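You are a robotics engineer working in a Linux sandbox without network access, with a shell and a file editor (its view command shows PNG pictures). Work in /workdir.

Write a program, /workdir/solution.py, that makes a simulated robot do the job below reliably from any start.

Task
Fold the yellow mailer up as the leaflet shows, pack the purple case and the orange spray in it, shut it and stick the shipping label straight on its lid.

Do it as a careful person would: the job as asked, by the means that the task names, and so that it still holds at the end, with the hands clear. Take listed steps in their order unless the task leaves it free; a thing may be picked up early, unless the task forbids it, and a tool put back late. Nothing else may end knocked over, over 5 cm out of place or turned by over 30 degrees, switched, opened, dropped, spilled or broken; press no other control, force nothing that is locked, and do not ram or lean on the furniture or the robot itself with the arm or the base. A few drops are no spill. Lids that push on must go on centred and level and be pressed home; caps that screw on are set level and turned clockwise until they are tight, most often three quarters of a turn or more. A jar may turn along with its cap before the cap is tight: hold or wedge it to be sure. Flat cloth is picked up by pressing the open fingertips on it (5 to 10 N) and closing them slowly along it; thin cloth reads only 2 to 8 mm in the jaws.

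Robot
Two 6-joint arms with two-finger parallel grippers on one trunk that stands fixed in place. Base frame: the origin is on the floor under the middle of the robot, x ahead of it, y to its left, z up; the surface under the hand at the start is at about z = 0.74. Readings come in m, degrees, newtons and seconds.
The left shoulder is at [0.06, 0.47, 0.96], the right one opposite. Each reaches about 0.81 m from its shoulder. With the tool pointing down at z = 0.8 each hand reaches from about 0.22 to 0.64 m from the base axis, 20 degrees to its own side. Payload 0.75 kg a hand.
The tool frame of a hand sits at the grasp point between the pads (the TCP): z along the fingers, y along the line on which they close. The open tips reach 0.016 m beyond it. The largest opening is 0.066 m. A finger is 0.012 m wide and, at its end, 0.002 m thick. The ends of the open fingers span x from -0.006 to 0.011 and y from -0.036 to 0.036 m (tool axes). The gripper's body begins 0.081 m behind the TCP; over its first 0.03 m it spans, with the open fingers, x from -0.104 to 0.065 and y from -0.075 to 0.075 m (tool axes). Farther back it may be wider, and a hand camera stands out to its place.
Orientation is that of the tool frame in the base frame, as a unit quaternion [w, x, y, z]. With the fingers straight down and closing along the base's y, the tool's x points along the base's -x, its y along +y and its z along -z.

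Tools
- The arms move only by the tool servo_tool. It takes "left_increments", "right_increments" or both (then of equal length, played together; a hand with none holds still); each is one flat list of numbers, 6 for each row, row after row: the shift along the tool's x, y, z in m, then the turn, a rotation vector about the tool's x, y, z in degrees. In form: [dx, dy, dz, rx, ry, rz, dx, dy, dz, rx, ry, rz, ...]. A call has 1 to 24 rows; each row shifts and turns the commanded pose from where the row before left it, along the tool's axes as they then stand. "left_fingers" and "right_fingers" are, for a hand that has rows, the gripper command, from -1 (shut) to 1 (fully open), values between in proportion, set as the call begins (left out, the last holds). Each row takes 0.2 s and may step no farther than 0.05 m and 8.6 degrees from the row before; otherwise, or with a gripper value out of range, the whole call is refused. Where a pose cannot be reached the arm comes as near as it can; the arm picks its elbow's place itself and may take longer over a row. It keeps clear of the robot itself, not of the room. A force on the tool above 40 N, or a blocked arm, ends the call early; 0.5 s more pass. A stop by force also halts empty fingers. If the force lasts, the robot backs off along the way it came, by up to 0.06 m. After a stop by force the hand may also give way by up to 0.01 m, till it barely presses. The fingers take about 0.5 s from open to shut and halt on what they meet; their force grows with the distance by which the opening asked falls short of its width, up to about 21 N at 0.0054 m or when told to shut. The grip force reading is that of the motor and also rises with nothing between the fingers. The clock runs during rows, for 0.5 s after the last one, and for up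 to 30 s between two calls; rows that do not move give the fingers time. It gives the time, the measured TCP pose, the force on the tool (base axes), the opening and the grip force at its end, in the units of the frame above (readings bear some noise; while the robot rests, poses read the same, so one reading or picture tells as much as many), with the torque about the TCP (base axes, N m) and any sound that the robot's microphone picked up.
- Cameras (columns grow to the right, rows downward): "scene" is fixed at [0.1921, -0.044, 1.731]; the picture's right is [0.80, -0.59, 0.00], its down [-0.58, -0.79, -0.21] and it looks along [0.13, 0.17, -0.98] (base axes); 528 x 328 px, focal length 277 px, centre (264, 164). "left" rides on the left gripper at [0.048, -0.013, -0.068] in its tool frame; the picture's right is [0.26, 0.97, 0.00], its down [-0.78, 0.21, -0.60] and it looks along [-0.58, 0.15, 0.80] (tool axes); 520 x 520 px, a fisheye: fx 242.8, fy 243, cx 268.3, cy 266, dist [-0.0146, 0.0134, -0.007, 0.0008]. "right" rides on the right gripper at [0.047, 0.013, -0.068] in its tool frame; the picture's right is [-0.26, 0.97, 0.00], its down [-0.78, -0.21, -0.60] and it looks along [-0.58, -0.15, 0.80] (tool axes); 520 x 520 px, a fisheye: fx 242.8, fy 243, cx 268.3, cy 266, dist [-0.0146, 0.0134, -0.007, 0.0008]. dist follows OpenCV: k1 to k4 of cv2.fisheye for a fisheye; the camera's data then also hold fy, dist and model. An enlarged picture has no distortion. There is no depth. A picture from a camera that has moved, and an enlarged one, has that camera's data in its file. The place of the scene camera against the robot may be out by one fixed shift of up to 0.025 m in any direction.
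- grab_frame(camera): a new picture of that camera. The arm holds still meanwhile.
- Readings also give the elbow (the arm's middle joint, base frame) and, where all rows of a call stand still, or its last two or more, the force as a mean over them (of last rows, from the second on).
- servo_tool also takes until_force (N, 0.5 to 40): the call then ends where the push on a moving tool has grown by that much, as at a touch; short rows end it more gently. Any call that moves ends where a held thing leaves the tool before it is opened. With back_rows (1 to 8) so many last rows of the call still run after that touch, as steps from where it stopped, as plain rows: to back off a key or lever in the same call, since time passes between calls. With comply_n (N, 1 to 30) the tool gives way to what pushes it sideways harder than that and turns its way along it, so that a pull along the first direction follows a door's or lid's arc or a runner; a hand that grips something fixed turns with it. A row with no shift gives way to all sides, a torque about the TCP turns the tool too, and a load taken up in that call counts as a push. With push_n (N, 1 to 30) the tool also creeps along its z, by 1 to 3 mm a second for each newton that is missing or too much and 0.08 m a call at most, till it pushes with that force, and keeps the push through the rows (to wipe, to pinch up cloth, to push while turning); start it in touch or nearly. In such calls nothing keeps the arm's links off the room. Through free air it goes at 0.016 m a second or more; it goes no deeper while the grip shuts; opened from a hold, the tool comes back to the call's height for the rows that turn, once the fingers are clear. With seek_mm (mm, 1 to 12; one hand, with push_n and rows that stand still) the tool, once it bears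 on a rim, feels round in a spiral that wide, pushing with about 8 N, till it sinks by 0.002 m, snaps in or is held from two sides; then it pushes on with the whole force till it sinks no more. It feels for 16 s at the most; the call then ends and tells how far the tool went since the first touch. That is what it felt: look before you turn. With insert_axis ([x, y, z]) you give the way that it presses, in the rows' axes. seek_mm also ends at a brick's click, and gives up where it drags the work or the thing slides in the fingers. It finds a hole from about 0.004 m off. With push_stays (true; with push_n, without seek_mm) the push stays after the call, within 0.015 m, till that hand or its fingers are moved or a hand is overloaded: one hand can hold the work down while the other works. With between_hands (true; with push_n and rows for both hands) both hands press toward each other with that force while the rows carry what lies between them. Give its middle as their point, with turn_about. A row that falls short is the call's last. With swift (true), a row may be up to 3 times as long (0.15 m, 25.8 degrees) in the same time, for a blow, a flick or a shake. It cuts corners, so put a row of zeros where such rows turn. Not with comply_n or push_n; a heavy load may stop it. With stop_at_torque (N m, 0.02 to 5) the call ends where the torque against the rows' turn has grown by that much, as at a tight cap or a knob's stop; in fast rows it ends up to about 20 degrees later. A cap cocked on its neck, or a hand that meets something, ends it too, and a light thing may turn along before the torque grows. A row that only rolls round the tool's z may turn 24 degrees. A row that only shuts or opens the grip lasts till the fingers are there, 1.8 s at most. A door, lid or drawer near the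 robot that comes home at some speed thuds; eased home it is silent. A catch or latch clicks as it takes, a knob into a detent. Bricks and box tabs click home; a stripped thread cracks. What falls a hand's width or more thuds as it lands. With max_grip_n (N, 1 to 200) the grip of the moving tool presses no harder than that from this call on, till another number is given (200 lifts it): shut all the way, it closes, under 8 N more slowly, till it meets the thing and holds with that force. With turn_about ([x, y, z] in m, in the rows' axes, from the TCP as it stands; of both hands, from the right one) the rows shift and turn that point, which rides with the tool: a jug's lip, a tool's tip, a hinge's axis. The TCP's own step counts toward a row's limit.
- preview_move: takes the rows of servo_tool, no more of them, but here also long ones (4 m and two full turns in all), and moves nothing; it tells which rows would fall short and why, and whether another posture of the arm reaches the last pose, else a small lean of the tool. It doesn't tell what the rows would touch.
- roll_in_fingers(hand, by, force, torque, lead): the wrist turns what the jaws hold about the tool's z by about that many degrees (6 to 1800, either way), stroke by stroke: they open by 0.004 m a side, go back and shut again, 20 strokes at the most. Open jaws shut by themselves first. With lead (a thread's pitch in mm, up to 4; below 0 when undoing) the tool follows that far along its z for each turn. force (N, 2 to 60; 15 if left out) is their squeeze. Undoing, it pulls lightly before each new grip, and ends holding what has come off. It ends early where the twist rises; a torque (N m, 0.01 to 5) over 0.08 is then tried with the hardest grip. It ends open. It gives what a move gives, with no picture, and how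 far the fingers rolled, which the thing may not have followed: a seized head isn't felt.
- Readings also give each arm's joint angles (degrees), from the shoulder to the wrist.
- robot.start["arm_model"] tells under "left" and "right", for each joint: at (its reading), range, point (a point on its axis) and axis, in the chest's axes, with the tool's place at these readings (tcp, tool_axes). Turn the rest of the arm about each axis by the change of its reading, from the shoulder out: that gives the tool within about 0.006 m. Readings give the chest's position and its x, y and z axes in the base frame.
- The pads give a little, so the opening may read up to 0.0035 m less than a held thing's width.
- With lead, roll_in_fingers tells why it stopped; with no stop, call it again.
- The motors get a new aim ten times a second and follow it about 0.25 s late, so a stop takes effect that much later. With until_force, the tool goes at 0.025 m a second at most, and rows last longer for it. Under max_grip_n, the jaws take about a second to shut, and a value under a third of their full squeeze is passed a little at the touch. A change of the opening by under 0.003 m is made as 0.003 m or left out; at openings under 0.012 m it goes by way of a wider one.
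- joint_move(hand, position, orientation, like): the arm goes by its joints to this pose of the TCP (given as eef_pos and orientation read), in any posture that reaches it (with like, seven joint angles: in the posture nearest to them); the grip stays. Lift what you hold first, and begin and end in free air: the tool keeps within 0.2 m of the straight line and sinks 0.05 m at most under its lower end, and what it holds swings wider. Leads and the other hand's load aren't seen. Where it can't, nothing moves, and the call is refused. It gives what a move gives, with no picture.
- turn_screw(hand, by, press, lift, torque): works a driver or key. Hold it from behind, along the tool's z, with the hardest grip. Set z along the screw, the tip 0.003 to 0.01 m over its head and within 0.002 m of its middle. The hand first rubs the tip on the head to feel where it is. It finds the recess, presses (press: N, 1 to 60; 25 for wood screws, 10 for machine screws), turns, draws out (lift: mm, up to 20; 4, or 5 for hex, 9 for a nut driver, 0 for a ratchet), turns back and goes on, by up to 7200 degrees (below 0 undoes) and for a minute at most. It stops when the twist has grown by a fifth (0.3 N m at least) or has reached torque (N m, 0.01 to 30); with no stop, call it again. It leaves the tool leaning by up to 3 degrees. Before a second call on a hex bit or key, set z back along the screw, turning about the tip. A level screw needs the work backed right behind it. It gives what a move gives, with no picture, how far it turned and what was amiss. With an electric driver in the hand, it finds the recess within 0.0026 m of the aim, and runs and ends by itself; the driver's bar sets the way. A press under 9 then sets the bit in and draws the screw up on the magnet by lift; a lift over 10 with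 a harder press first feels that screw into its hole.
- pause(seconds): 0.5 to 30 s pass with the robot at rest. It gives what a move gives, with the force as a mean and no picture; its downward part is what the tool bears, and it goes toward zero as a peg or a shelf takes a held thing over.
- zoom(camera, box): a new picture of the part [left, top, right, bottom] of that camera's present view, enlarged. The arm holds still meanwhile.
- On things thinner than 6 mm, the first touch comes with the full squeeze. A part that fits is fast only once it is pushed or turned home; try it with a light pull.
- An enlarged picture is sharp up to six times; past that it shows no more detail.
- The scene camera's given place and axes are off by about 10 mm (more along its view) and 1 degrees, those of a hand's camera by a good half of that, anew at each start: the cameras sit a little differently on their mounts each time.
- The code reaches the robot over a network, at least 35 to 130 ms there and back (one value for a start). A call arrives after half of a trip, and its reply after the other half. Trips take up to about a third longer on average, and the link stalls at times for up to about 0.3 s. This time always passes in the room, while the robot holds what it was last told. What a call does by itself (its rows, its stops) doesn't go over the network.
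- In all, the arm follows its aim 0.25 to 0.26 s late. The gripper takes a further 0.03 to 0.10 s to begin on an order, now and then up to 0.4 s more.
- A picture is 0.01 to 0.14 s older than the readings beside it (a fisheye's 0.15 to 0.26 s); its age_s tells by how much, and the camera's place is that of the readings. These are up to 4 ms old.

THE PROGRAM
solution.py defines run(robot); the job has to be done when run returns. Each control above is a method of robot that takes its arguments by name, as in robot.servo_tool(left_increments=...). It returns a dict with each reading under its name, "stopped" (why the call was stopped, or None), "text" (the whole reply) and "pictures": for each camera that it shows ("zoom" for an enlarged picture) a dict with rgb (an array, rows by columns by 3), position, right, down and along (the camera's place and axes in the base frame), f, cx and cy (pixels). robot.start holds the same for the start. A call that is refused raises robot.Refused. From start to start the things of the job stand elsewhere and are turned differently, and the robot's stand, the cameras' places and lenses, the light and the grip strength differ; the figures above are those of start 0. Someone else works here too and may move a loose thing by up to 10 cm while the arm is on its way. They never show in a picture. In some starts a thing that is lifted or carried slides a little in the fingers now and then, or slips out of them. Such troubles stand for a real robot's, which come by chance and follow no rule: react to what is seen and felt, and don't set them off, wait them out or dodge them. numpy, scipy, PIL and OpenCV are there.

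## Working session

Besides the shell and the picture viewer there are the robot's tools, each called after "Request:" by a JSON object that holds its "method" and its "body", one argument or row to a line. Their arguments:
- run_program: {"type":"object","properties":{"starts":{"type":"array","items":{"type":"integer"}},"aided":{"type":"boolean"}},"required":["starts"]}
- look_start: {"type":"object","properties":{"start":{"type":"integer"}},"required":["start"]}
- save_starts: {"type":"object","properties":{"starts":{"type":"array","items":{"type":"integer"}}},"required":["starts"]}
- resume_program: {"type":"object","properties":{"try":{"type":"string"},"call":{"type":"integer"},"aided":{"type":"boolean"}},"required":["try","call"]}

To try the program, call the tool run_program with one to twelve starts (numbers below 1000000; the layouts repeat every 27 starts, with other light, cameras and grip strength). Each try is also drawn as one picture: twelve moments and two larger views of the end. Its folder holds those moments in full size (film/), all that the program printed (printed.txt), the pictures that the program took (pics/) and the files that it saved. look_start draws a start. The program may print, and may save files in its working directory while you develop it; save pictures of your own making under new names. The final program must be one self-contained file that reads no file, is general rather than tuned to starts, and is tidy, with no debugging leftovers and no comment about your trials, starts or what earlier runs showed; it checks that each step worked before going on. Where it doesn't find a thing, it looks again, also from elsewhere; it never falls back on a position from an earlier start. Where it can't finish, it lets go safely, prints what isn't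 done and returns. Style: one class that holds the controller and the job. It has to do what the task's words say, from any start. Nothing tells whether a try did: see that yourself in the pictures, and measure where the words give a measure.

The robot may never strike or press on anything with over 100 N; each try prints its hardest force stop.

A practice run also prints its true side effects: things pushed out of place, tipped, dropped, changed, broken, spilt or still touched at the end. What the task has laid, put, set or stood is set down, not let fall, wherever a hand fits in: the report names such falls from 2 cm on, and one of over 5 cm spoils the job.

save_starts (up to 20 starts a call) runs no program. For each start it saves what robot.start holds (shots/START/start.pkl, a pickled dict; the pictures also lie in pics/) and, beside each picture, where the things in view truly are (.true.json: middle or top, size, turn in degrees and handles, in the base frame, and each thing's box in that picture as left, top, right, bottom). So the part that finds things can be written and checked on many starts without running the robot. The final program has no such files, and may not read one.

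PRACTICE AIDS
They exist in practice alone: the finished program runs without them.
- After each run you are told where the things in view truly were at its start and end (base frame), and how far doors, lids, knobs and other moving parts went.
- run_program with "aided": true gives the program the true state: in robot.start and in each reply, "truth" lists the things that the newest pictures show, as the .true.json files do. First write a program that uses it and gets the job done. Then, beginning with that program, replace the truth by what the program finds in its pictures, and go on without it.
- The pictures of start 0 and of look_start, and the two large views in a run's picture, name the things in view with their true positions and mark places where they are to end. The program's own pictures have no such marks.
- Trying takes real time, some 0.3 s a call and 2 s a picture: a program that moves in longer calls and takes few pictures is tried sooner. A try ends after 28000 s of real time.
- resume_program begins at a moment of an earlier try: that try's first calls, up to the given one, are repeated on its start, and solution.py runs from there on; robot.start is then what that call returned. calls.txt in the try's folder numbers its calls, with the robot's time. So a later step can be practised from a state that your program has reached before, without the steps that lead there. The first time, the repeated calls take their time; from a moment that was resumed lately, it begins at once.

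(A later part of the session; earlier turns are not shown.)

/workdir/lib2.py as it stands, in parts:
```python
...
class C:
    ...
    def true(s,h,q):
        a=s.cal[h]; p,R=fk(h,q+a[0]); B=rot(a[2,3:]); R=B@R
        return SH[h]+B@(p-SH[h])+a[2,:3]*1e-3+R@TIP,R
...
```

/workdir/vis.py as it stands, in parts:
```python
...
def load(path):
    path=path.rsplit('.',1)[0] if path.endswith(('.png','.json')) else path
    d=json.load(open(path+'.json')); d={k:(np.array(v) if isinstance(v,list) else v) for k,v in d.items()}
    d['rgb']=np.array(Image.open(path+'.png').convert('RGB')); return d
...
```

View /workdir/tmp/a.png

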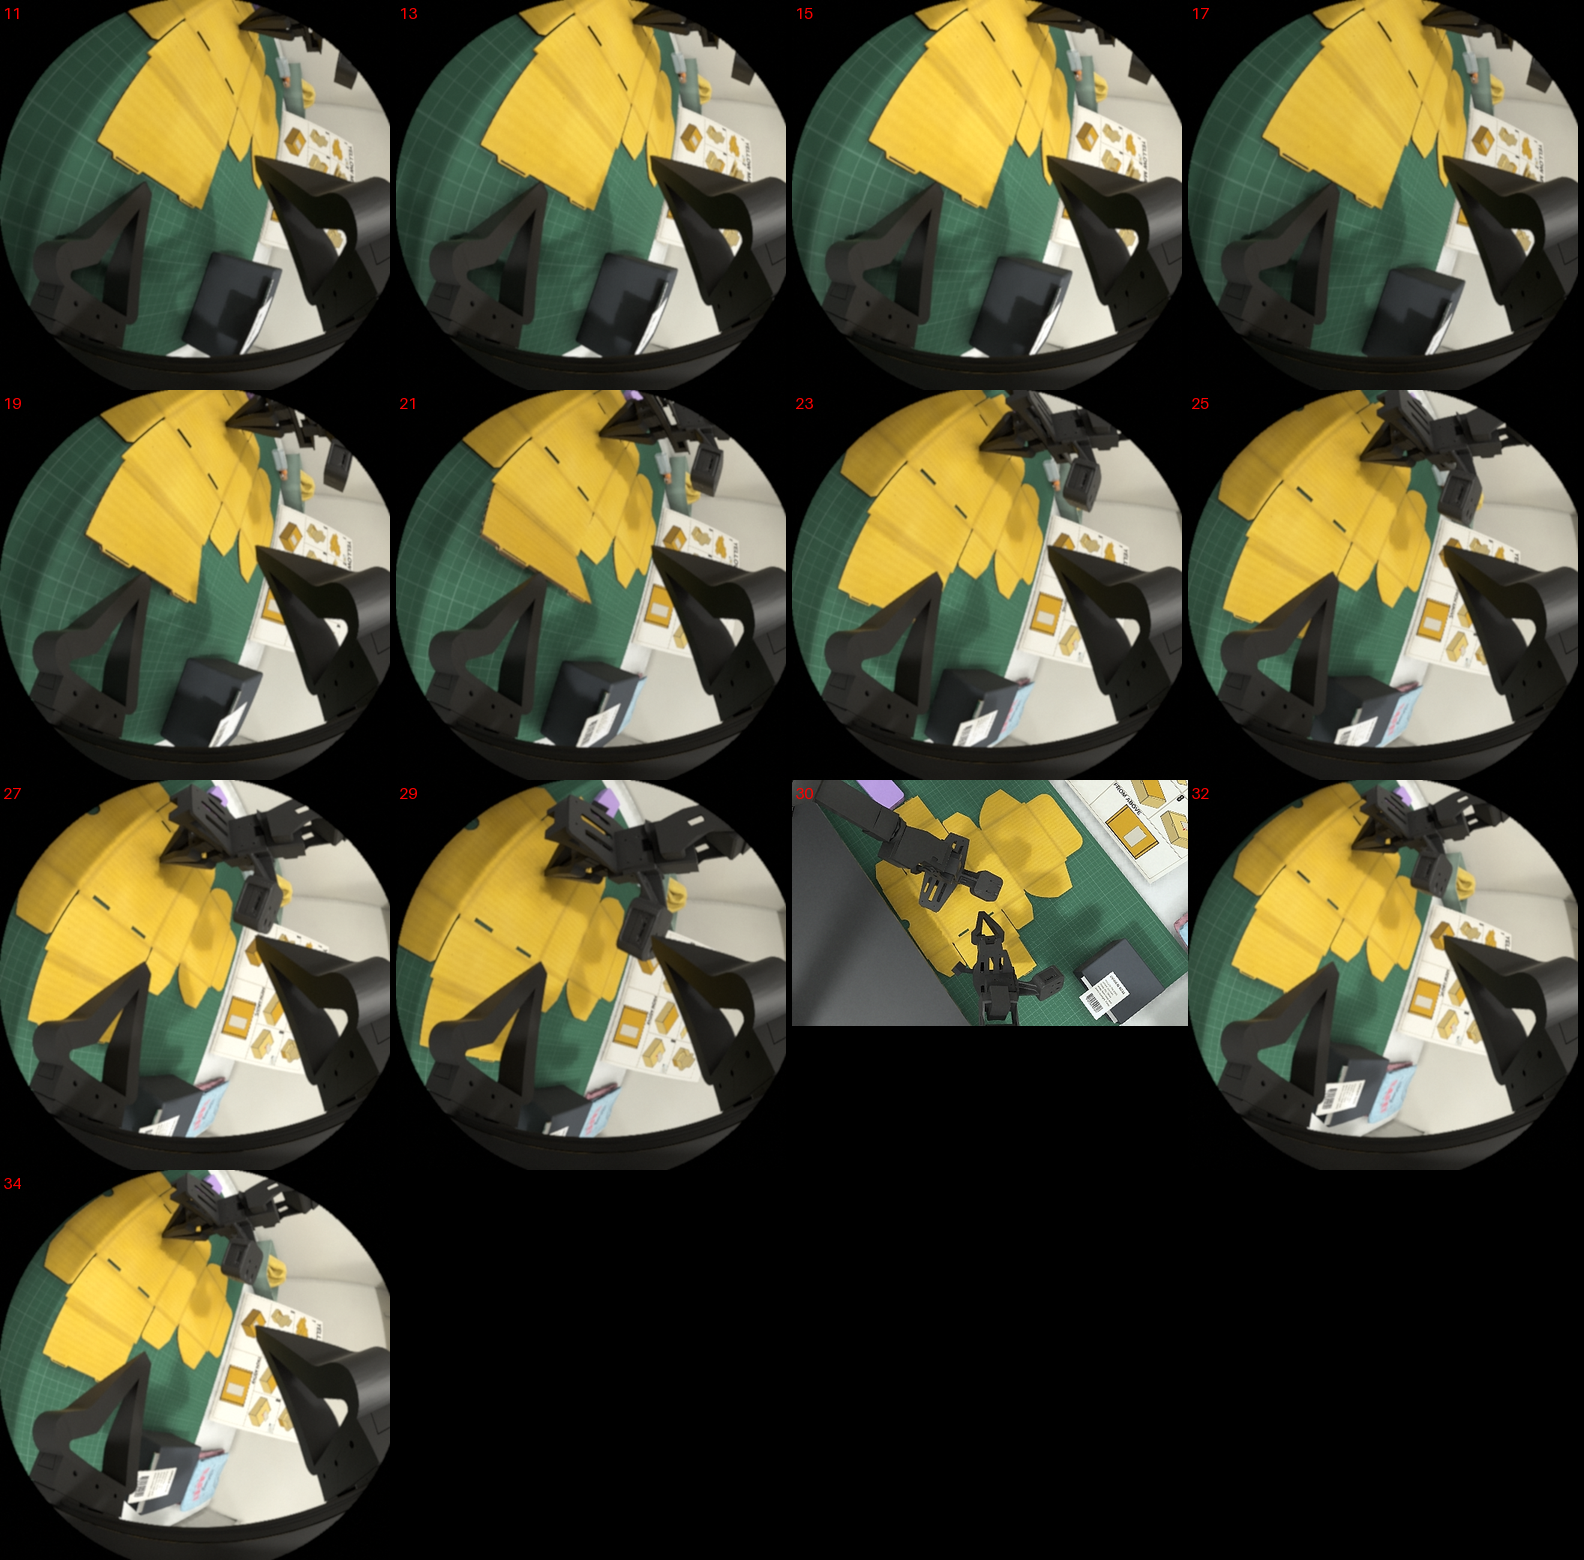

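```bash
cd /workdir; ls; cat kin.py; cat lib2.py; cat e.py
```

```text
cal0.pkl
dry.py
e.py
kin.py
lib0.py
lib1.py
lib2.py
pics
pv.py
runs
shots
solution.py
start0
tmp
tools.py
vis.py
import numpy as np
from scipy.spatial.transform import Rotation as Rot
DOWN=np.array([[-1,0,0],[0,1,0],[0,0,-1.]])
R0=np.array([[0,0,1],[0,1,0],[-1,0,0.]])
SH={'left':np.array([.06,.47,.96]),'right':np.array([.06,-.47,.96])}
SG={'left':np.array([-1,1,1,-1,1,-1.]),'right':np.ones(6)}
LO=np.array([-175,-104,2,-175,-105,-175.]);HI=np.array([175,70,178,175,126,175.])
TOOL=.1997
def rx(a): c,s=np.cos(np.radians(a)),np.sin(np.radians(a)); return np.array([[1,0,0],[0,c,-s],[0,s,c]])
def ry(a): c,s=np.cos(np.radians(a)),np.sin(np.radians(a)); return np.array([[c,0,s],[0,1,0],[-s,0,c]])
def rz(a): c,s=np.cos(np.radians(a)),np.sin(np.radians(a)); return np.array([[c,-s,0],[s,c,0],[0,0,1]])
def rot(v): return Rot.from_rotvec(np.radians(np.asarray(v,float))).as_matrix()
def rvec(R): return np.degrees(Rot.from_matrix(R).as_rotvec())
def qmat(q): return Rot.from_quat([q[1],q[2],q[3],q[0]]).as_matrix()
def frame(z,y):
    z=np.array(z,float);z/=np.linalg.norm(z);y=np.array(y,float);y-=z*(y@z);y/=np.linalg.norm(y)
    return np.c_[np.cross(y,z),y,z]
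def fk(h,q,all=False):
    A=rz(q[0])@ry(q[1]); e=SH[h]+A@[.06,0,.3]; B=A@ry(q[2]-90); w=e+B@[.3,0,0]
    R=B@rx(q[3])@ry(q[4])@rx(q[5])@R0; p=w+TOOL*R[:,2]
    return (p,R,e,w) if all else (p,R)
def ik(h,p,R,near=None):
    w=np.asarray(p)-TOOL*R[:,2]-SH[h]; az=np.degrees(np.arctan2(w[1],w[0])); r=np.hypot(w[0],w[1]); d=np.linalg.norm(w)
    a=np.hypot(.06,.3); b=.3; off=np.degrees(np.arctan2(.06,.3))
    if d>a+b-1e-4: return None
    bend=np.degrees(np.arccos((d*d-a*a-b*b)/(2*a*b))); 
    q2=np.degrees(np.arctan2(r,w[2])-np.arccos((a*a+d*d-b*b)/(2*a*d)))-off; q3=bend+off
    M=(rz(az)@ry(q2+q3-90)).T@R@R0.T
    q5=np.degrees(np.arccos(np.clip(M[0,0],-1,1))); q4=np.degrees(np.arctan2(M[1,0],-M[2,0])); q6=np.degrees(np.arctan2(M[0,1],M[0,2]))
    wr=lambda x:(x+180)%360-180
    s=[np.array([az,q2,q3,q4,q5,q6]),np.array([az,q2,q3,wr(q4+180),-q5,wr(q6+180)])]
    if near is None: return s[0]
    return min(s,key=lambda q:np.abs(q-near).sum())
def joints(r,h): return np.delete(np.array(r[h+'_joint angles'],float),2)*SG[h]
def axes(h,q):
    A=rz(q[0]); B=A@ry(q[1]+q[2]-90); C=B@rx(q[3]); p,R,e,w=fk(h,q,True)
    return np.array([[0,0,1],A[:,1],A[:,1],B[:,0],C[:,1],R[:,2]]),np.array([SH[h],SH[h],e,w,w,w])
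def jac(h,q,p):
    ax,pt=axes(h,q); return np.c_[np.cross(ax,p-pt),ax].T
def grav(h,q):
    p,R,e,w=fk(h,q,True); ax,pt=axes(h,q); t=np.zeros(6)
    for m,c,n in[(.8,SH[h]+(e-SH[h])*.68,2),(.73,e+(w-e)*.62,3),(.95,w+R[:,2]*.105-R[:,0]*.013,6)]:
        t[:n]+=(ax[:n]*np.cross(c-pt[:n],[0,0,-9.81*m])).sum(1)
    return t
import json, pickle, os
np.set_printoptions(precision=4,suppress=True,linewidth=200)
TIP=np.array([0,0,.016])
def aim(az,pitch,roll=0):
    "tool pointing along azimuth az, pitch degrees below level; roll 0 = jaws level, hand camera below"
    return rz(az)@ry(pitch)@rx(roll)@R0
class C:
    def __init__(s,robot,cal='/workdir/cal0.pkl',resume=None):
        s.robot=robot; s.r=robot.start; s.log=[]; s.n=0; s.cal=pickle.load(open(cal,'rb'))
        s.qc={h:ik(h,*s.read(h),joints(s.r,h)) for h in SH}
        s.qd=dict(s.qc); s.dir={h:np.zeros(6) for h in SH}; s.trim={h:(np.array([[.17,0,0,0,0],[.9,.07,-.22,-.14,0],[.38,.03,0,-.1,0],[.2,0,-.3,-.2,0],[.12,.2,.12,-.5,0],[.2,0,.25,0,0]]),np.array([np.diag(np.square(v)) for v in [[.07,0,.07,0,.1],[.2,.03,.25,.04,.1],[.12,.03,.15,.08,.1],[.1,.1,.3,.3,.1],[.08,.1,.12,.2,.1],[.1,0,.3,0,.1]]])) for h in SH}; s.T={}
        if resume:
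            l=[l for l in pickle.load(open(f'/workdir/runs/{resume[0]}/log.pkl','rb')) if l['n']==resume[1]][0]
            s.n=l['n']; s.qc,s.qd,s.dir,s.trim=l['state']
    def read(s,h): return np.array(s.r[h+'_eef_pos']),qmat(s.r[h+'_orientation'])
    def true(s,h,q):
        a=s.cal[h]; p,R=fk(h,q+a[0]); B=rot(a[2,3:]); R=B@R
        return SH[h]+B@(p-SH[h])+a[2,:3]*1e-3+R@TIP,R
    def solve(s,h,p,R,near):
        a=s.cal[h]; B=rot(a[2,3:]); q=ik(h,SH[h]+B.T@(p-R@TIP-a[2,:3]*1e-3-SH[h]),B.T@R,near+a[0])
        if q is None or (q-a[0]<LO+2).any() or (q-a[0]>HI-2).any(): raise RuntimeError(f'unreachable {h} {p} {q}')
        return q-a[0]
    def q(s,h): return ik(h,*s.read(h),joints(s.r,h))
    def now(s,h): return s.true(h,s.q(h))
    def want(s,h): return s.true(h,s.qd[h])
    def feat(s,h,q,d):
        g=grav(h,q)-[0,6.5,3.6,0,0,0]; return np.c_[d,d*np.where([0,1,1,0,0,0],g,abs(g)),np.ones(6),g,np.ones(6)]
    def lead(s,h,q,d): return (s.feat(h,q,d)*s.trim[h][0]).sum(1)
    def learn(s,h,moved):
        W,P=s.trim[h]; W=W.copy(); P=P.copy(); q=s.q(h); F=s.feat(h,q,s.dir[h]); keep=np.exp(-moved/25)
        for j in range(6):
            A=np.diag([1,1,1,1,keep]); W[j]=A@W[j]; P[j]=A@P[j]@A; P[j][4,4]+=(1-keep**2)*.15**2+.03**2
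            if abs(s.dir[h][j])<1: continue
            k=P[j]@F[j]/(F[j]@P[j]@F[j]+[.13,.15,.18,.4,.2,.4][j]**2); W[j]+=k*np.clip(s.qc[h][j]-q[j]-F[j]@W[j],-.8,.8); P[j]-=np.outer(k,F[j]@P[j])
        s.trim[h]=(W,P)
    def settle(s,*hands,tol=.0012,n=3):
        for i in range(n):
            hs=[h for h in hands if np.linalg.norm(s.now(h)[0]-s.want(h)[0])>tol]
            if not hs: break
            for h in hs:
                e=s.qd[h]-s.q(h); s.dir[h]=np.where(abs(e)>[.1,.1,.12,.6,.25,.6],np.sign(e),s.dir[h])
            s.go(**{h:[(None,None)] for h in hs},free=True)
    def plan(s,h,way,step,ang):
        p,R=s.want(h); q=s.qd[h]; out=[]
        for el in way:
            if len(el)==3:
                near=q if el[2] is None else np.array([0,0,90,*el[2]]); g=s.solve(h,np.array(el[0],float),el[1],near); q0=q
                path=[fk(h,q0+(g-q0)*t) for t in np.linspace(0,1,21)]
                n=int(np.ceil(20*max(max(np.linalg.norm(a[0]-b[0])/step,np.linalg.norm(rvec(a[1].T@b[1]))/ang) for a,b in zip(path,path[1:]))))
                n=max(n,int(abs(g-q0).max()/10)+1)
                out+=[q0+(g-q0)*i/n for i in range(1,n+1)]; q=g; p,R=s.true(h,q); continue
            P,Q=el
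            P=p if P is None else np.array(P,float); Q=R if Q is None else Q
            w=rvec(R.T@Q); n=int(max(1,np.ceil(np.linalg.norm(P-p)/step-1e-6),np.ceil(np.linalg.norm(w)/ang-1e-6)))
            for i in range(1,n+1): q=s.solve(h,p+(P-p)*i/n,R@rot(w*i/n),q); out.append(q)
            p,R=P,Q
        return out
    def go(s,left=None,right=None,step=.025,ang=6,lf=None,rf=None,free=False,**kw):
        q0=dict(s.qd)
        Q={h:s.plan(h,w,step,ang) for h,w in(('left',left),('right',right)) if w}
        n=max(len(v) for v in Q.values())
        for v in Q.values(): v+=[v[-1]]*(n-len(v))
        for i in range(0,n,24):
            a={}
            for h,v in Q.items():
                rows=[]
                for q in v[i:i+24]:
                    s.dir[h]=np.clip(s.dir[h]+(q-s.qd[h])/.15,-1,1); s.qd[h]=q
                    qc=q+s.lead(h,q,s.dir[h]); p,R=fk(h,s.qc[h]); P,W=fk(h,qc); s.qc[h]=qc
                    rows+=[*map(float,R.T@(P-p)),*map(float,rvec(R.T@W))]
                a[h+'_increments']=rows
            if lf is not None: a['left_fingers']=lf
            if rf is not None: a['right_fingers']=rf
            s.r=s.robot.servo_tool(**a,**kw); s.note()
            if s.r['stopped']: print('STOP',s.r['stopped']); raise RuntimeError('stop')
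        for h in Q:
            if free is True or (free and h in free): s.learn(h,abs(s.qd[h]-q0[h]).max())
        s.log[-1]['state']=(dict(s.qc),dict(s.qd),dict(s.dir),dict(s.trim))
        return s.r
    def note(s,**k):
        s.n+=1; s.log.append(dict(n=s.n,state=(dict(s.qc),dict(s.qd),dict(s.dir),dict(s.trim)),r={k:v for k,v in s.r.items() if k!='pictures'},**k))
        s.T.update({t['name'].replace('yellow mailer ',''):t for t in s.r.get('truth',[])})
    def show(s,tag='',hands=('left','right')):
        for h in hands:
            p,R=s.now(h); q,Q=s.want(h)
            print(s.n,tag,h[0],np.round(p*1e3,1),'err',np.round((p-q)*1e3,1),'F',s.r[h+'_ft_force'],'op',s.r[h+'_opening'],'J',np.round(s.q(h)).astype(int),'dJ',np.round(s.q(h)-s.qc[h],1))
    def pic(s,cam,box=None):
        s.r=s.robot.grab_frame(camera=cam) if box is None else s.robot.zoom(camera=cam,box=box) 
        pic=s.r['pictures'][cam if box is None else 'zoom']
        if 'left_eef_pos' not in s.r: s.r={**s.log[-1]['r'],**s.r} if s.log else {**s.robot.start,**s.r}
        s.note(pic=pic,cam=cam); return pic
    def angles(s,tag=''):
        T={t['name'].replace('yellow mailer ',''):t for t in s.r.get('truth',[])}; m=T.get('yellow mailer')
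        print(s.n,tag,m and (m['centre'],m['yaw']+90,m['tilt']),{k.replace('right ','R').replace('left ','L').replace(' wall',''):t['now'] for k,t in T.items() if abs(t.get('now',0))>.5})
    def save(s): pickle.dump(s.log,open('log.pkl','wb'))
def run(robot):
    c=C(robot,resume=globals().get('RESUME'))
    try: main(c)
    except RuntimeError as e: print('ERR',e)
    finally: c.save()
def at(P,R,y=0,*k): return (np.array(P,float)-R@[.0035,y,0],R,*k)
M=np.array([.3,.076,.748])
BOX=[190,110,370,250]
def main(c):
    R=aim(60,32,90); H=aim(-60,85,0)
    c.go(left=[at(M+[0,.04,.08],H,0,(0,40,0))],right=[((.3,-.15,.98),DOWN),at(M+[-.01,-.24,.06],R,-.033,(0,-30,90))],lf=-1,rf=1,free=True); c.show()
    c.go(left=[at(M+[0,.04,.01],H)],right=[at(M+[-.01,-.24,.008],R,-.033)],step=.01,free=True); c.show(); c.settle('left','right'); c.show()
    for z in(.004,.002,0,-.002):
        c.go(left=[at(M+[0,.04,.003+z],H)],right=[at(M+[-.01,-.24,z],R,-.033)],step=.005); c.show()
    for y in(-.225,-.215,-.205,-.19):
        c.go(right=[at(M+[-.01,y,-.002],R,-.033)],step=.004); c.show(); c.pic('right'); c.angles()
    for a in(15,30,45,60,75,90):
        c.go(right=[at(M+[-.01,-.088-.105*np.cos(np.radians(a)),.105*np.sin(np.radians(a))],R,-.033)],step=.01); c.show('',['right']); c.pic('right'); c.angles()
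    c.pic('scene',BOX);c.angles()
    c.go(right=[at(M+[-.01,-.17,.13],R,-.033)],step=.01); c.pic('right'); c.angles()
    c.go(right=[(None,None)]*20); c.pic('right'); c.angles()
```

```bash
cd /workdir; cat vis.py; cat dry.py; cat pv.py; cat tools.py; ls tmp; ls runs runs/012_start0
```

```text
import numpy as np, json, cv2
from PIL import Image
def load(path):
    path=path.rsplit('.',1)[0] if path.endswith(('.png','.json')) else path
    d=json.load(open(path+'.json')); d={k:(np.array(v) if isinstance(v,list) else v) for k,v in d.items()}
    d['rgb']=np.array(Image.open(path+'.png').convert('RGB')); return d
def camR(c):
    R=np.c_[c['right'],c['down'],c['along']]; u,_,v=np.linalg.svd(R); return u@v
def proj(c,P,pos=None,R=None):
    R=camR(c) if R is None else R; pos=c['position'] if pos is None else pos
    q=(np.asarray(P,float)-pos)@R
    if c.get('model')=='fisheye':
        r=np.hypot(q[...,0],q[...,1])+1e-12; t=np.arctan2(r,q[...,2]); k=c['dist']
        td=t*(1+k[0]*t**2+k[1]*t**4+k[2]*t**6+k[3]*t**8)
        return np.stack([c['cx']+c['f']*td*q[...,0]/r,c['cy']+c['fy']*td*q[...,1]/r],-1)
    return np.stack([c['cx']+c['f']*q[...,0]/q[...,2],c['cy']+c['f']*q[...,1]/q[...,2]],-1)
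def rectify(c,x0,x1,y0,y1,z,res,**k):
    xs=np.arange(x1,x0,-res); ys=np.arange(y1,y0,-res)
    X,Y=np.meshgrid(xs,ys,indexing='ij'); uv=proj(c,np.stack([X,Y,np.full_like(X,z)],-1),**k).astype(np.float32)
    return cv2.remap(c['rgb'],uv[...,0],uv[...,1],cv2.INTER_CUBIC),(uv[...,0]>1)&(uv[...,1]>1)&(uv[...,0]<c['rgb'].shape[1]-2)&(uv[...,1]<c['rgb'].shape[0]-2)
from scipy.optimize import least_squares
from scipy.spatial.transform import Rotation as Rot
from scipy.ndimage import map_coordinates
def rays(c,uv):
    x=(uv[...,0]-c['cx'])/c['f']; y=(uv[...,1]-c['cy'])/c.get('fy',c['f'])
    if c.get('model')=='fisheye':
        td=np.hypot(x,y)+1e-12; t=td.copy(); k=c['dist']
        for _ in range(5): t=td/(1+k[0]*t**2+k[1]*t**4+k[2]*t**6+k[3]*t**8)
        return np.stack([np.sin(t)*x/td,np.sin(t)*y/td,np.cos(t)],-1)
    d=np.stack([x,y,np.ones_like(x)],-1); return d/np.linalg.norm(d,axis=-1,keepdims=True)
HALF=[(-111.4,0),(-112.8,5.2),(-116.7,9.2),(-122.1,10.8),(-122.2,85.3),(-119.9,85.3),(-118.1,115.2),(-103.8,140),(-66,140),(-62.1,135.6),(-62.1,86),(-59.7,86),(-60.8,95.6),(-60.7,152.3),(-56.4,152.4),(-53.4,219.3),(-43.5,219.3),(-40.5,222.2),(-21.5,222.2),(-18.5,219.3),(18.5,219.3),(21.5,222.2),(40.5,222.2),(43.5,219.3),(53.4,219.3),(56.4,152.4),(60.7,152.3),(60.8,95.6),(59.7,86),(62.1,86),(62.1,135.6),(66,140),(103.8,140),(118.1,115.2),(119.9,85.3),(122.9,85.3),(122.9,77.8),(124.8,77.8),(125.9,85.9),(129.8,94.6),(136.4,103.7),(146.7,113.7),(160.9,124),(173,131.1),(211.3,131.2),(230.6,77.8),(237.7,77.8),(237.7,72.7),(271.9,72.7),(280.3,71),(287.5,66.2),(292.2,59.1),(293.9,50.7)]
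OUT=np.array(HALF+[(x,-y) for x,y in HALF[::-1][:-1]])
def sdf():
    k=4; im=np.zeros((600*k,600*k),np.uint8)
    P=lambda q:np.round((np.array(q)[:,::-1]+[300,220])*k*16).astype(np.int32)
    cv2.fillPoly(im,[P(OUT)],1,shift=4)
    for a in(1,-1):
        for b in(1,-1): cv2.fillPoly(im,[P([(a*18.9,b*79.4),(a*43.3,b*79.4),(a*43.3,b*84.1),(a*18.9,b*84.1)])],0,shift=4)
    d=(cv2.distanceTransform(1-im,cv2.DIST_L2,5)-cv2.distanceTransform(im,cv2.DIST_L2,5))/k
    return lambda G:map_coordinates(d,[(G[:,0]*1e3+220)*k,(G[:,1]*1e3+300)*k],order=1,mode='nearest')*1e-3
SDF=sdf()
def edges(c):
    g=cv2.GaussianBlur(c['rgb'].astype(np.float32),(0,0),.8); R,G,B=g[...,0],g[...,1],g[...,2]
    yel=(R>G*1.03)&(B<.55*G)&(R>70); grn=(G>R*1.15)&(G>B*1.05)&(G>25)
    Y=R-B; gx=cv2.Sobel(Y,cv2.CV_32F,1,0)/8; gy=cv2.Sobel(Y,cv2.CV_32F,0,1)/8; m=np.hypot(gx,gy)
    v,u=np.nonzero(m>8); n=np.c_[gx[v,u],gy[v,u]]/m[v,u,None]; p=np.c_[u,v].astype(float)
    at=lambda I,q,o=1:map_coordinates(I,q[:,::-1].T,order=o,mode='nearest')
    a,b,m0=at(m,p-n),at(m,p+n),m[v,u]
    ok=(m0>=a)&(m0>b)&at(yel,p+3*n,0)&at(grn,p-3*n,0)
    t=.5*(a-b)/(a-2*m0+b-1e-9)
    return (p+n*t[:,None])[ok]
def fitflat(c,M,uv=None):
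    uv=edges(c) if uv is None else uv; d=rays(c,uv); R0=camR(c); p0=c['position']
    def res(a):
        R=Rot.from_rotvec(a[:3]).as_matrix()@R0; p=p0+a[3:]*.2; w=d@R.T; t=(.751-p[2])/np.minimum(w[:,2],-.05)
        return np.r_[SDF(p+w*t[:,None]-M)/t*243*np.sqrt(np.minimum(-w[:,2],1).clip(.05)),a*10]
    a=np.zeros(6)
    for s in(10,4,1.5,.6): r=least_squares(res,a,loss='cauchy',f_scale=s,x_scale=.01,diff_step=None,jac=lambda a:np.stack([(res(a+e)-res(a-e))/2e-3 for e in np.eye(6)*1e-3],1),max_nfev=25); a=r.x
    e=res(a)[:-6]
    return p0+a[3:]*.2,Rot.from_rotvec(a[:3]).as_matrix()@R0,(abs(e)<1).mean(),len(e),np.median(abs(e))
"dry run of solution.py with a perfect stand-in robot: catches crashes and unreachable poses"
import sys,pickle,numpy as np,os
from kin import *
class Dry:
    class Refused(Exception): pass
    def __init__(s,start): s.start=start; s.r=dict(start); s.q={h:joints(start,h) for h in SH}; s.P={h:(np.array(start[h+'_eef_pos']),qmat(start[h+'_orientation'])) for h in SH}
    def servo_tool(s,**a):
        r=dict(s.r)
        for h in SH:
            p,R=s.P[h]
            for row in np.reshape(a.get(h+'_increments',[]),(-1,6)):
                if np.linalg.norm(row[:3])>.05 or np.linalg.norm(row[3:])>8.6: print('REFUSED',h,row)
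                p=p+R@row[:3]; R=R@rot(row[3:]); s.q[h]=ik(h,p,R,s.q[h])
            s.P[h]=(p,R); x=Rot.from_matrix(R).as_quat()
            r[h+'_eef_pos']=list(p); r[h+'_orientation']=[x[3],*x[:3]]; r[h+'_joint angles']=list(np.insert(s.q[h]*SG[h],2,0))
        s.r=r; return r
    def grab_frame(s,camera): return {**s.r,'pictures':s.pics}
    def zoom(s,camera,box): return {**s.r,'pictures':{'zoom':s.pics[camera]}}
    def pause(s,seconds): return s.r
if __name__=='__main__':
    g={}; exec(open('solution.py').read(),g); st=pickle.load(open(f'shots/{sys.argv[1] if len(sys.argv)>1 else 0}/start.pkl','rb')); pics=st['pictures']
    if g.get('RESUME'):
        st=[l for l in pickle.load(open(f"runs/{g['RESUME'][0]}/log.pkl",'rb')) if l['n']==g['RESUME'][1]][0]['r']; st['pictures']=pics
    d=Dry(st); d.pics=pics; os.chdir('tmp'); g['run'](d)
"montage of the pictures in the last run's log: pv.py [run] [cols] [scale] [indices]"
import sys,pickle,glob,numpy as np
from PIL import Image,ImageDraw
run=sorted(glob.glob('runs/*'))[-1] if len(sys.argv)<2 or sys.argv[1]=='-' else glob.glob(f'runs/{sys.argv[1]}_*')[0]
L=[l for l in pickle.load(open(run+'/log.pkl','rb')) if 'pic' in l]
cols=int(sys.argv[2]) if len(sys.argv)>2 else 3; sc=float(sys.argv[3]) if len(sys.argv)>3 else 1
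if len(sys.argv)>4: L=eval('[l for i,l in enumerate(L) for n,cam in [(l["n"],l["cam"])] if '+sys.argv[4]+']')
ims=[Image.fromarray(l['pic']['rgb']) for l in L]
w=int(528*sc); rows=[ims[i:i+cols] for i in range(0,len(ims),cols)]; hs=[int(max(i.height for i in r)*sc) for r in rows]
W=Image.new('RGB',(w*cols,sum(hs))); D=ImageDraw.Draw(W)
for k,(i,l) in enumerate(zip(ims,L)):
    o=((k%cols)*w,sum(hs[:k//cols])); W.paste(i.resize((int(i.width*sc),int(i.height*sc)),Image.LANCZOS),o); D.text((o[0]+3,o[1]+3),str(l['n']),fill=(255,0,0),font_size=16)
W.save('tmp/a.png'); print(run,W.size)
from PIL import Image
import sys,glob
def montage(files,out,cols=3,scale=1.0):
    ims=[Image.open(f).convert('RGB') for f in files]
    w=int(max(i.width for i in ims)*scale); h=int(max(i.height for i in ims)*scale)
    rows=(len(ims)+cols-1)//cols
    W=Image.new('RGB',(w*cols,h*rows))
    for k,i in enumerate(ims):
        W.paste(i.resize((int(i.width*scale),int(i.height*scale)),Image.LANCZOS),((k%cols)*w,(k//cols)*h))
    W.save(out)
if __name__=='__main__':
    montage(sys.argv[4:],sys.argv[1],int(sys.argv[2]),float(sys.argv[3]))
a.png
b.png
blank.png
cal.py
cal2.py
cal3.py
fric.py
grip.py
log.pkl
outline.py
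sc0.png
sc1.png
sc2.png
runs:
003_start0
004_start1
005_start24
006_start0
007_start0
008_start0
009_start0
010_start0
011_start0
012_start0

runs/012_start0:
calls.txt
film
film.png
log.pkl
pics
printed.txt
solution.py
```

View /workdir/start0/pics/000_scene.png

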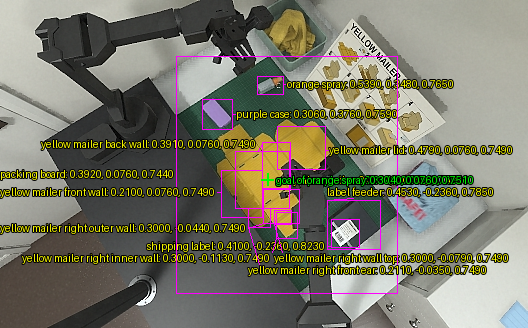

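```bash
cd /workdir; python3 -c "
import json
for t in json.load(open('shots/0/pics/000_scene.true.json')) if True else []: print(t)
" | cut -c1-600; ls shots/0 shots/0/pics; ls pics | head; ls runs/003_start0/pics; cat runs/012_start0/printed.txt | cut -c1-260
```

```text
time_s
things
shots/0:
pics
start.pkl

shots/0/pics:
000_left.json
000_left.png
000_left.true.json
000_right.json
000_right.png
000_right.true.json
000_scene.json
000_scene.png
000_scene.true.json
000_left.json
000_left.png
000_right.json
000_right.png
000_scene.json
000_scene.png
001_zoom.json
001_zoom.png
002_zoom.json
002_zoom.png
1  l [301.9 112.9 826.2] err [ 0.2 -0.1 -2.1] F [2.4, -1.7, 4.3] op 0.0 J [-55  22 104  -2  49   3] dJ [-0.  -0.2 -0.6  1.1  0.2 -1.3]
1  r [ 300.9 -149.3  838.2] err [-0.9  1.4  2.2] F [0.9, 3.7, 4.9] op 0.066 J [ 46  14 148 -18 -39  98] dJ [ 0.3 -1.  -0.4  0.3  0.2 -0.3]
2  l [302.7 114.4 758.1] err [ 0.9  1.4 -0.2] F [2.4, -3.1, 4.8] op 0.0 J [-55  30 107  -3  38   5] dJ [ 0.2 -0.3 -0.4  0.6  0.2 -0.1]
2  r [ 301.7 -152.3  784.2] err [-0.1 -1.7  0.2] F [-2.7, -5.1, 8.9] op 0.066 J [ 45  27 147 -15 -50  94] dJ [-0.  -1.1  0.4 -0.1  0.4  0.4]
5  l [300.9 113.8 757.1] err [-0.8  0.8 -1.2] F [8.4, -9.0, -4.4] op 0.0 J [-55  30 107  -2  38   4] dJ [ 0.1  1.6 -0.4  0.9  0.2 -0.6]
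5  r [ 301.6 -149.9  785.1] err [-0.2  0.7  1.1] F [-1.9, -4.2, 8.3] op 0.066 J [ 46  28 147 -14 -51  93] dJ [-0.1 -0.9  0.4  0.1 -0.2  0.2]
6  l [301.2 114.1 755.6] err [-0.6  1.1  0.3] F [-1.0, 1.6, 3.2] op 0.0 J [-55  30 107  -2  38   4] dJ [ 0.1 -0.4 -0.3  0.9  0.3 -0.5]
6  r [ 301.2 -149.4  780.4] err [-0.6  1.3  0.5] F [-3.8, -3.6, 8.0] op 0.066 J [ 46  29 146 -14 -52  93] dJ [ 0.1 -0.8  0.3  0.3 -0.4  0.1]
7  l [300.6 115.2 753.3] err [-1.2  2.2  0. ] F [-0.7, 2.6, 5.7] op 0.0 J [-55  31 107  -2  37   4] dJ [ 0.1 -0.4 -0.1  1.2  0.4 -0.8]
7  r [ 301.  -149.5  778.4] err [-0.8  1.1  0.4] F [-2.6, -4.0, 9.1] op 0.066 J [ 46  29 146 -14 -52  93] dJ [ 0.2 -0.8  0.4  0.4 -0.4  0.1]
8  l [300.7 115.2 753.1] err [-1.1  2.2  1.8] F [-2.6, 2.7, 10.2] op 0.0 J [-55  31 107  -2  37   4] dJ [ 0.1 -0.6 -0.1  1.2  0.6 -0.8]
8  r [ 300.9 -148.8  776.8] err [-0.9  1.8  0.9] F [-2.9, -3.8, 8.9] op 0.066 J [ 46  30 146 -14 -53  93] dJ [ 0.3 -0.9  0.3  0.4 -0.2  0.1]
9  l [300.8 115.1 753. ] err [-1.   2.1  3.7] F [-3.7, 5.4, 15.3] op 0.0 J [-55  31 107  -2  37   4] dJ [ 0.1 -0.9 -0.2  1.2  0.9 -0.8]
9  r [ 302.  -147.2  776.6] err [0.2 3.4 2.6] F [-5.5, -7.6, 7.8] op 0.0653 J [ 46  30 146 -14 -53  93] dJ [ 0.3 -1.1  0.1  0.4 -0.1  0.1]
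10  l [300.9 115.  753. ] err [-0.9  2.   3.7] F [-3.2, 5.6, 17.7] op 0.0 J [-55  31 107  -2  37   4] dJ [ 0.1 -0.9 -0.2  1.2  0.9 -0.8]
10  r [ 304.2 -135.7  776.6] err [ 2.4 -0.1  2.6] F [-2.3, -6.3, 5.7] op 0.0653 J [ 48  30 144 -12 -51  93] dJ [-0.4 -1.2  0.4  0.1 -0.7 -0.5]
11  ([0.3, 0.076, 0.749], 0.0, 0) {}
12  l [301.  115.1 753. ] err [-0.8  2.1  3.7] F [-4.3, 7.7, 17.5] op 0.0 J [-55  31 107  -2  37   4] dJ [ 0.1 -0.9 -0.2  1.2  0.9 -0.8]
12  r [ 310.  -132.2  776.5] err [ 8.2 -6.6  2.5] F [-4.6, -21.4, 14.9] op 0.0647 J [ 49  30 143  -9 -49  93] dJ [-1.3 -1.4  0.7  0.7 -0.4 -0.8]
13  ([0.3, 0.076, 0.749], 0.0, 0) {}
14  l [303.2 116.5 752.9] err [1.5 3.5 3.6] F [-3.6, 8.6, 16.9] op 0.0 J [-55  31 107  -2  37   4] dJ [ 0.4 -0.9 -0.2  1.4  0.9 -0.6]
14  r [ 313.6 -125.9  776.4] err [ 11.8 -10.3   2.4] F [-4.5, -26.2, 18.9] op 0.065 J [ 50  30 141  -8 -48  92] dJ [-1.9 -1.5  0.9  1.  -0.4 -1.2]
15  ([0.302, 0.083, 0.749], -1.0, 0) {}
16  l [304.8 117.5 752.8] err [3.1 4.5 3.5] F [-2.4, 11.5, 17.9] op 0.0 J [-54  31 107  -2  37   4] dJ [ 0.7 -0.8 -0.2  1.4  0.9 -0.6]
16  r [ 314.3 -111.7  776.1] err [ 12.5 -11.1   2.1] F [-4.3, -29.5, 20.8] op 0.065 J [ 52  31 139  -6 -46  92] dJ [-1.9 -1.5  0.9  1.2 -0.3 -1.1]
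17  ([0.304, 0.097, 0.749], -1.0, 0) {}
18  r [ 306.1 -105.4  799.7] err [ 4.4 -5.4 -3.5] F [6.1, -1.8, -10.0] op 0.066 J [ 53  25 140  -7 -40  93] dJ [-0.8  1.  -0.3  1.   0.5 -1.1]
19  ([0.304, 0.097, 0.749], -1.0, 0) {'Rinner': 10.2, 'Rwall top': 10.1}
20  r [306.1 -92.3 827.2] err [ 4.3 -2.8 -1.3] F [-0.1, -7.6, -7.9] op 0.066 J [ 54  20 138  -6 -35  95] dJ [-0.7  1.2  0.4  0.3 -0.6 -0.6]
21  ([0.304, 0.097, 0.749], -2.0, 0) {'Rinner': 16.2, 'Rwall top': 22.2, 'Router': 4.2}
22  r [302.1 -72.4 849.3] err [ 0.4  0.5 -0.9] F [0.0, -3.2, -10.0] op 0.066 J [ 57  17 135  -5 -29  95] dJ [-0.2  1.2  0.4 -0.2 -0.6  0.4]
23  ([0.304, 0.097, 0.749], -2.0, 0) {'Rwall top': 4.6}
24  r [303.  -50.1 867.4] err [1.3 1.  0.4] F [1.2, -3.2, -9.8] op 0.066 J [ 59  16 131   0 -23  92] dJ [-0.1  1.1  0.2  0.9 -0.2 -0.6]
25  ([0.304, 0.097, 0.749], -2.0, 0) {'Rwall top': 4.6}
26  r [302.9 -26.3 877.8] err [ 1.1 -0.5  0.4] F [-4.5, -9.2, 2.3] op 0.066 J [ 61  16 126   4 -19  89] dJ [-0.3 -0.9  0.6  0.  -0.5 -0.2]
27  ([0.304, 0.097, 0.749], -2.0, 0) {'Rwall top': 4.6}
28  r [302.    0.9 881.6] err [ 0.2 -0.5  0.6] F [-3.9, -9.9, 2.2] op 0.066 J [ 63  19 121  12 -16  82] dJ [ 0.  -1.   0.7  1.5 -0.5 -1.5]
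29  ([0.304, 0.096, 0.749], -2.0, 0) {'Rwall top': 4.6}
30  ([0.304, 0.096, 0.749], -2.0, 0) {'Rwall top': 4.6}
32  ([0.304, 0.096, 0.749], -2.0, 0) {}
34  ([0.304, 0.096, 0.749], -1.0, 0) {}
```

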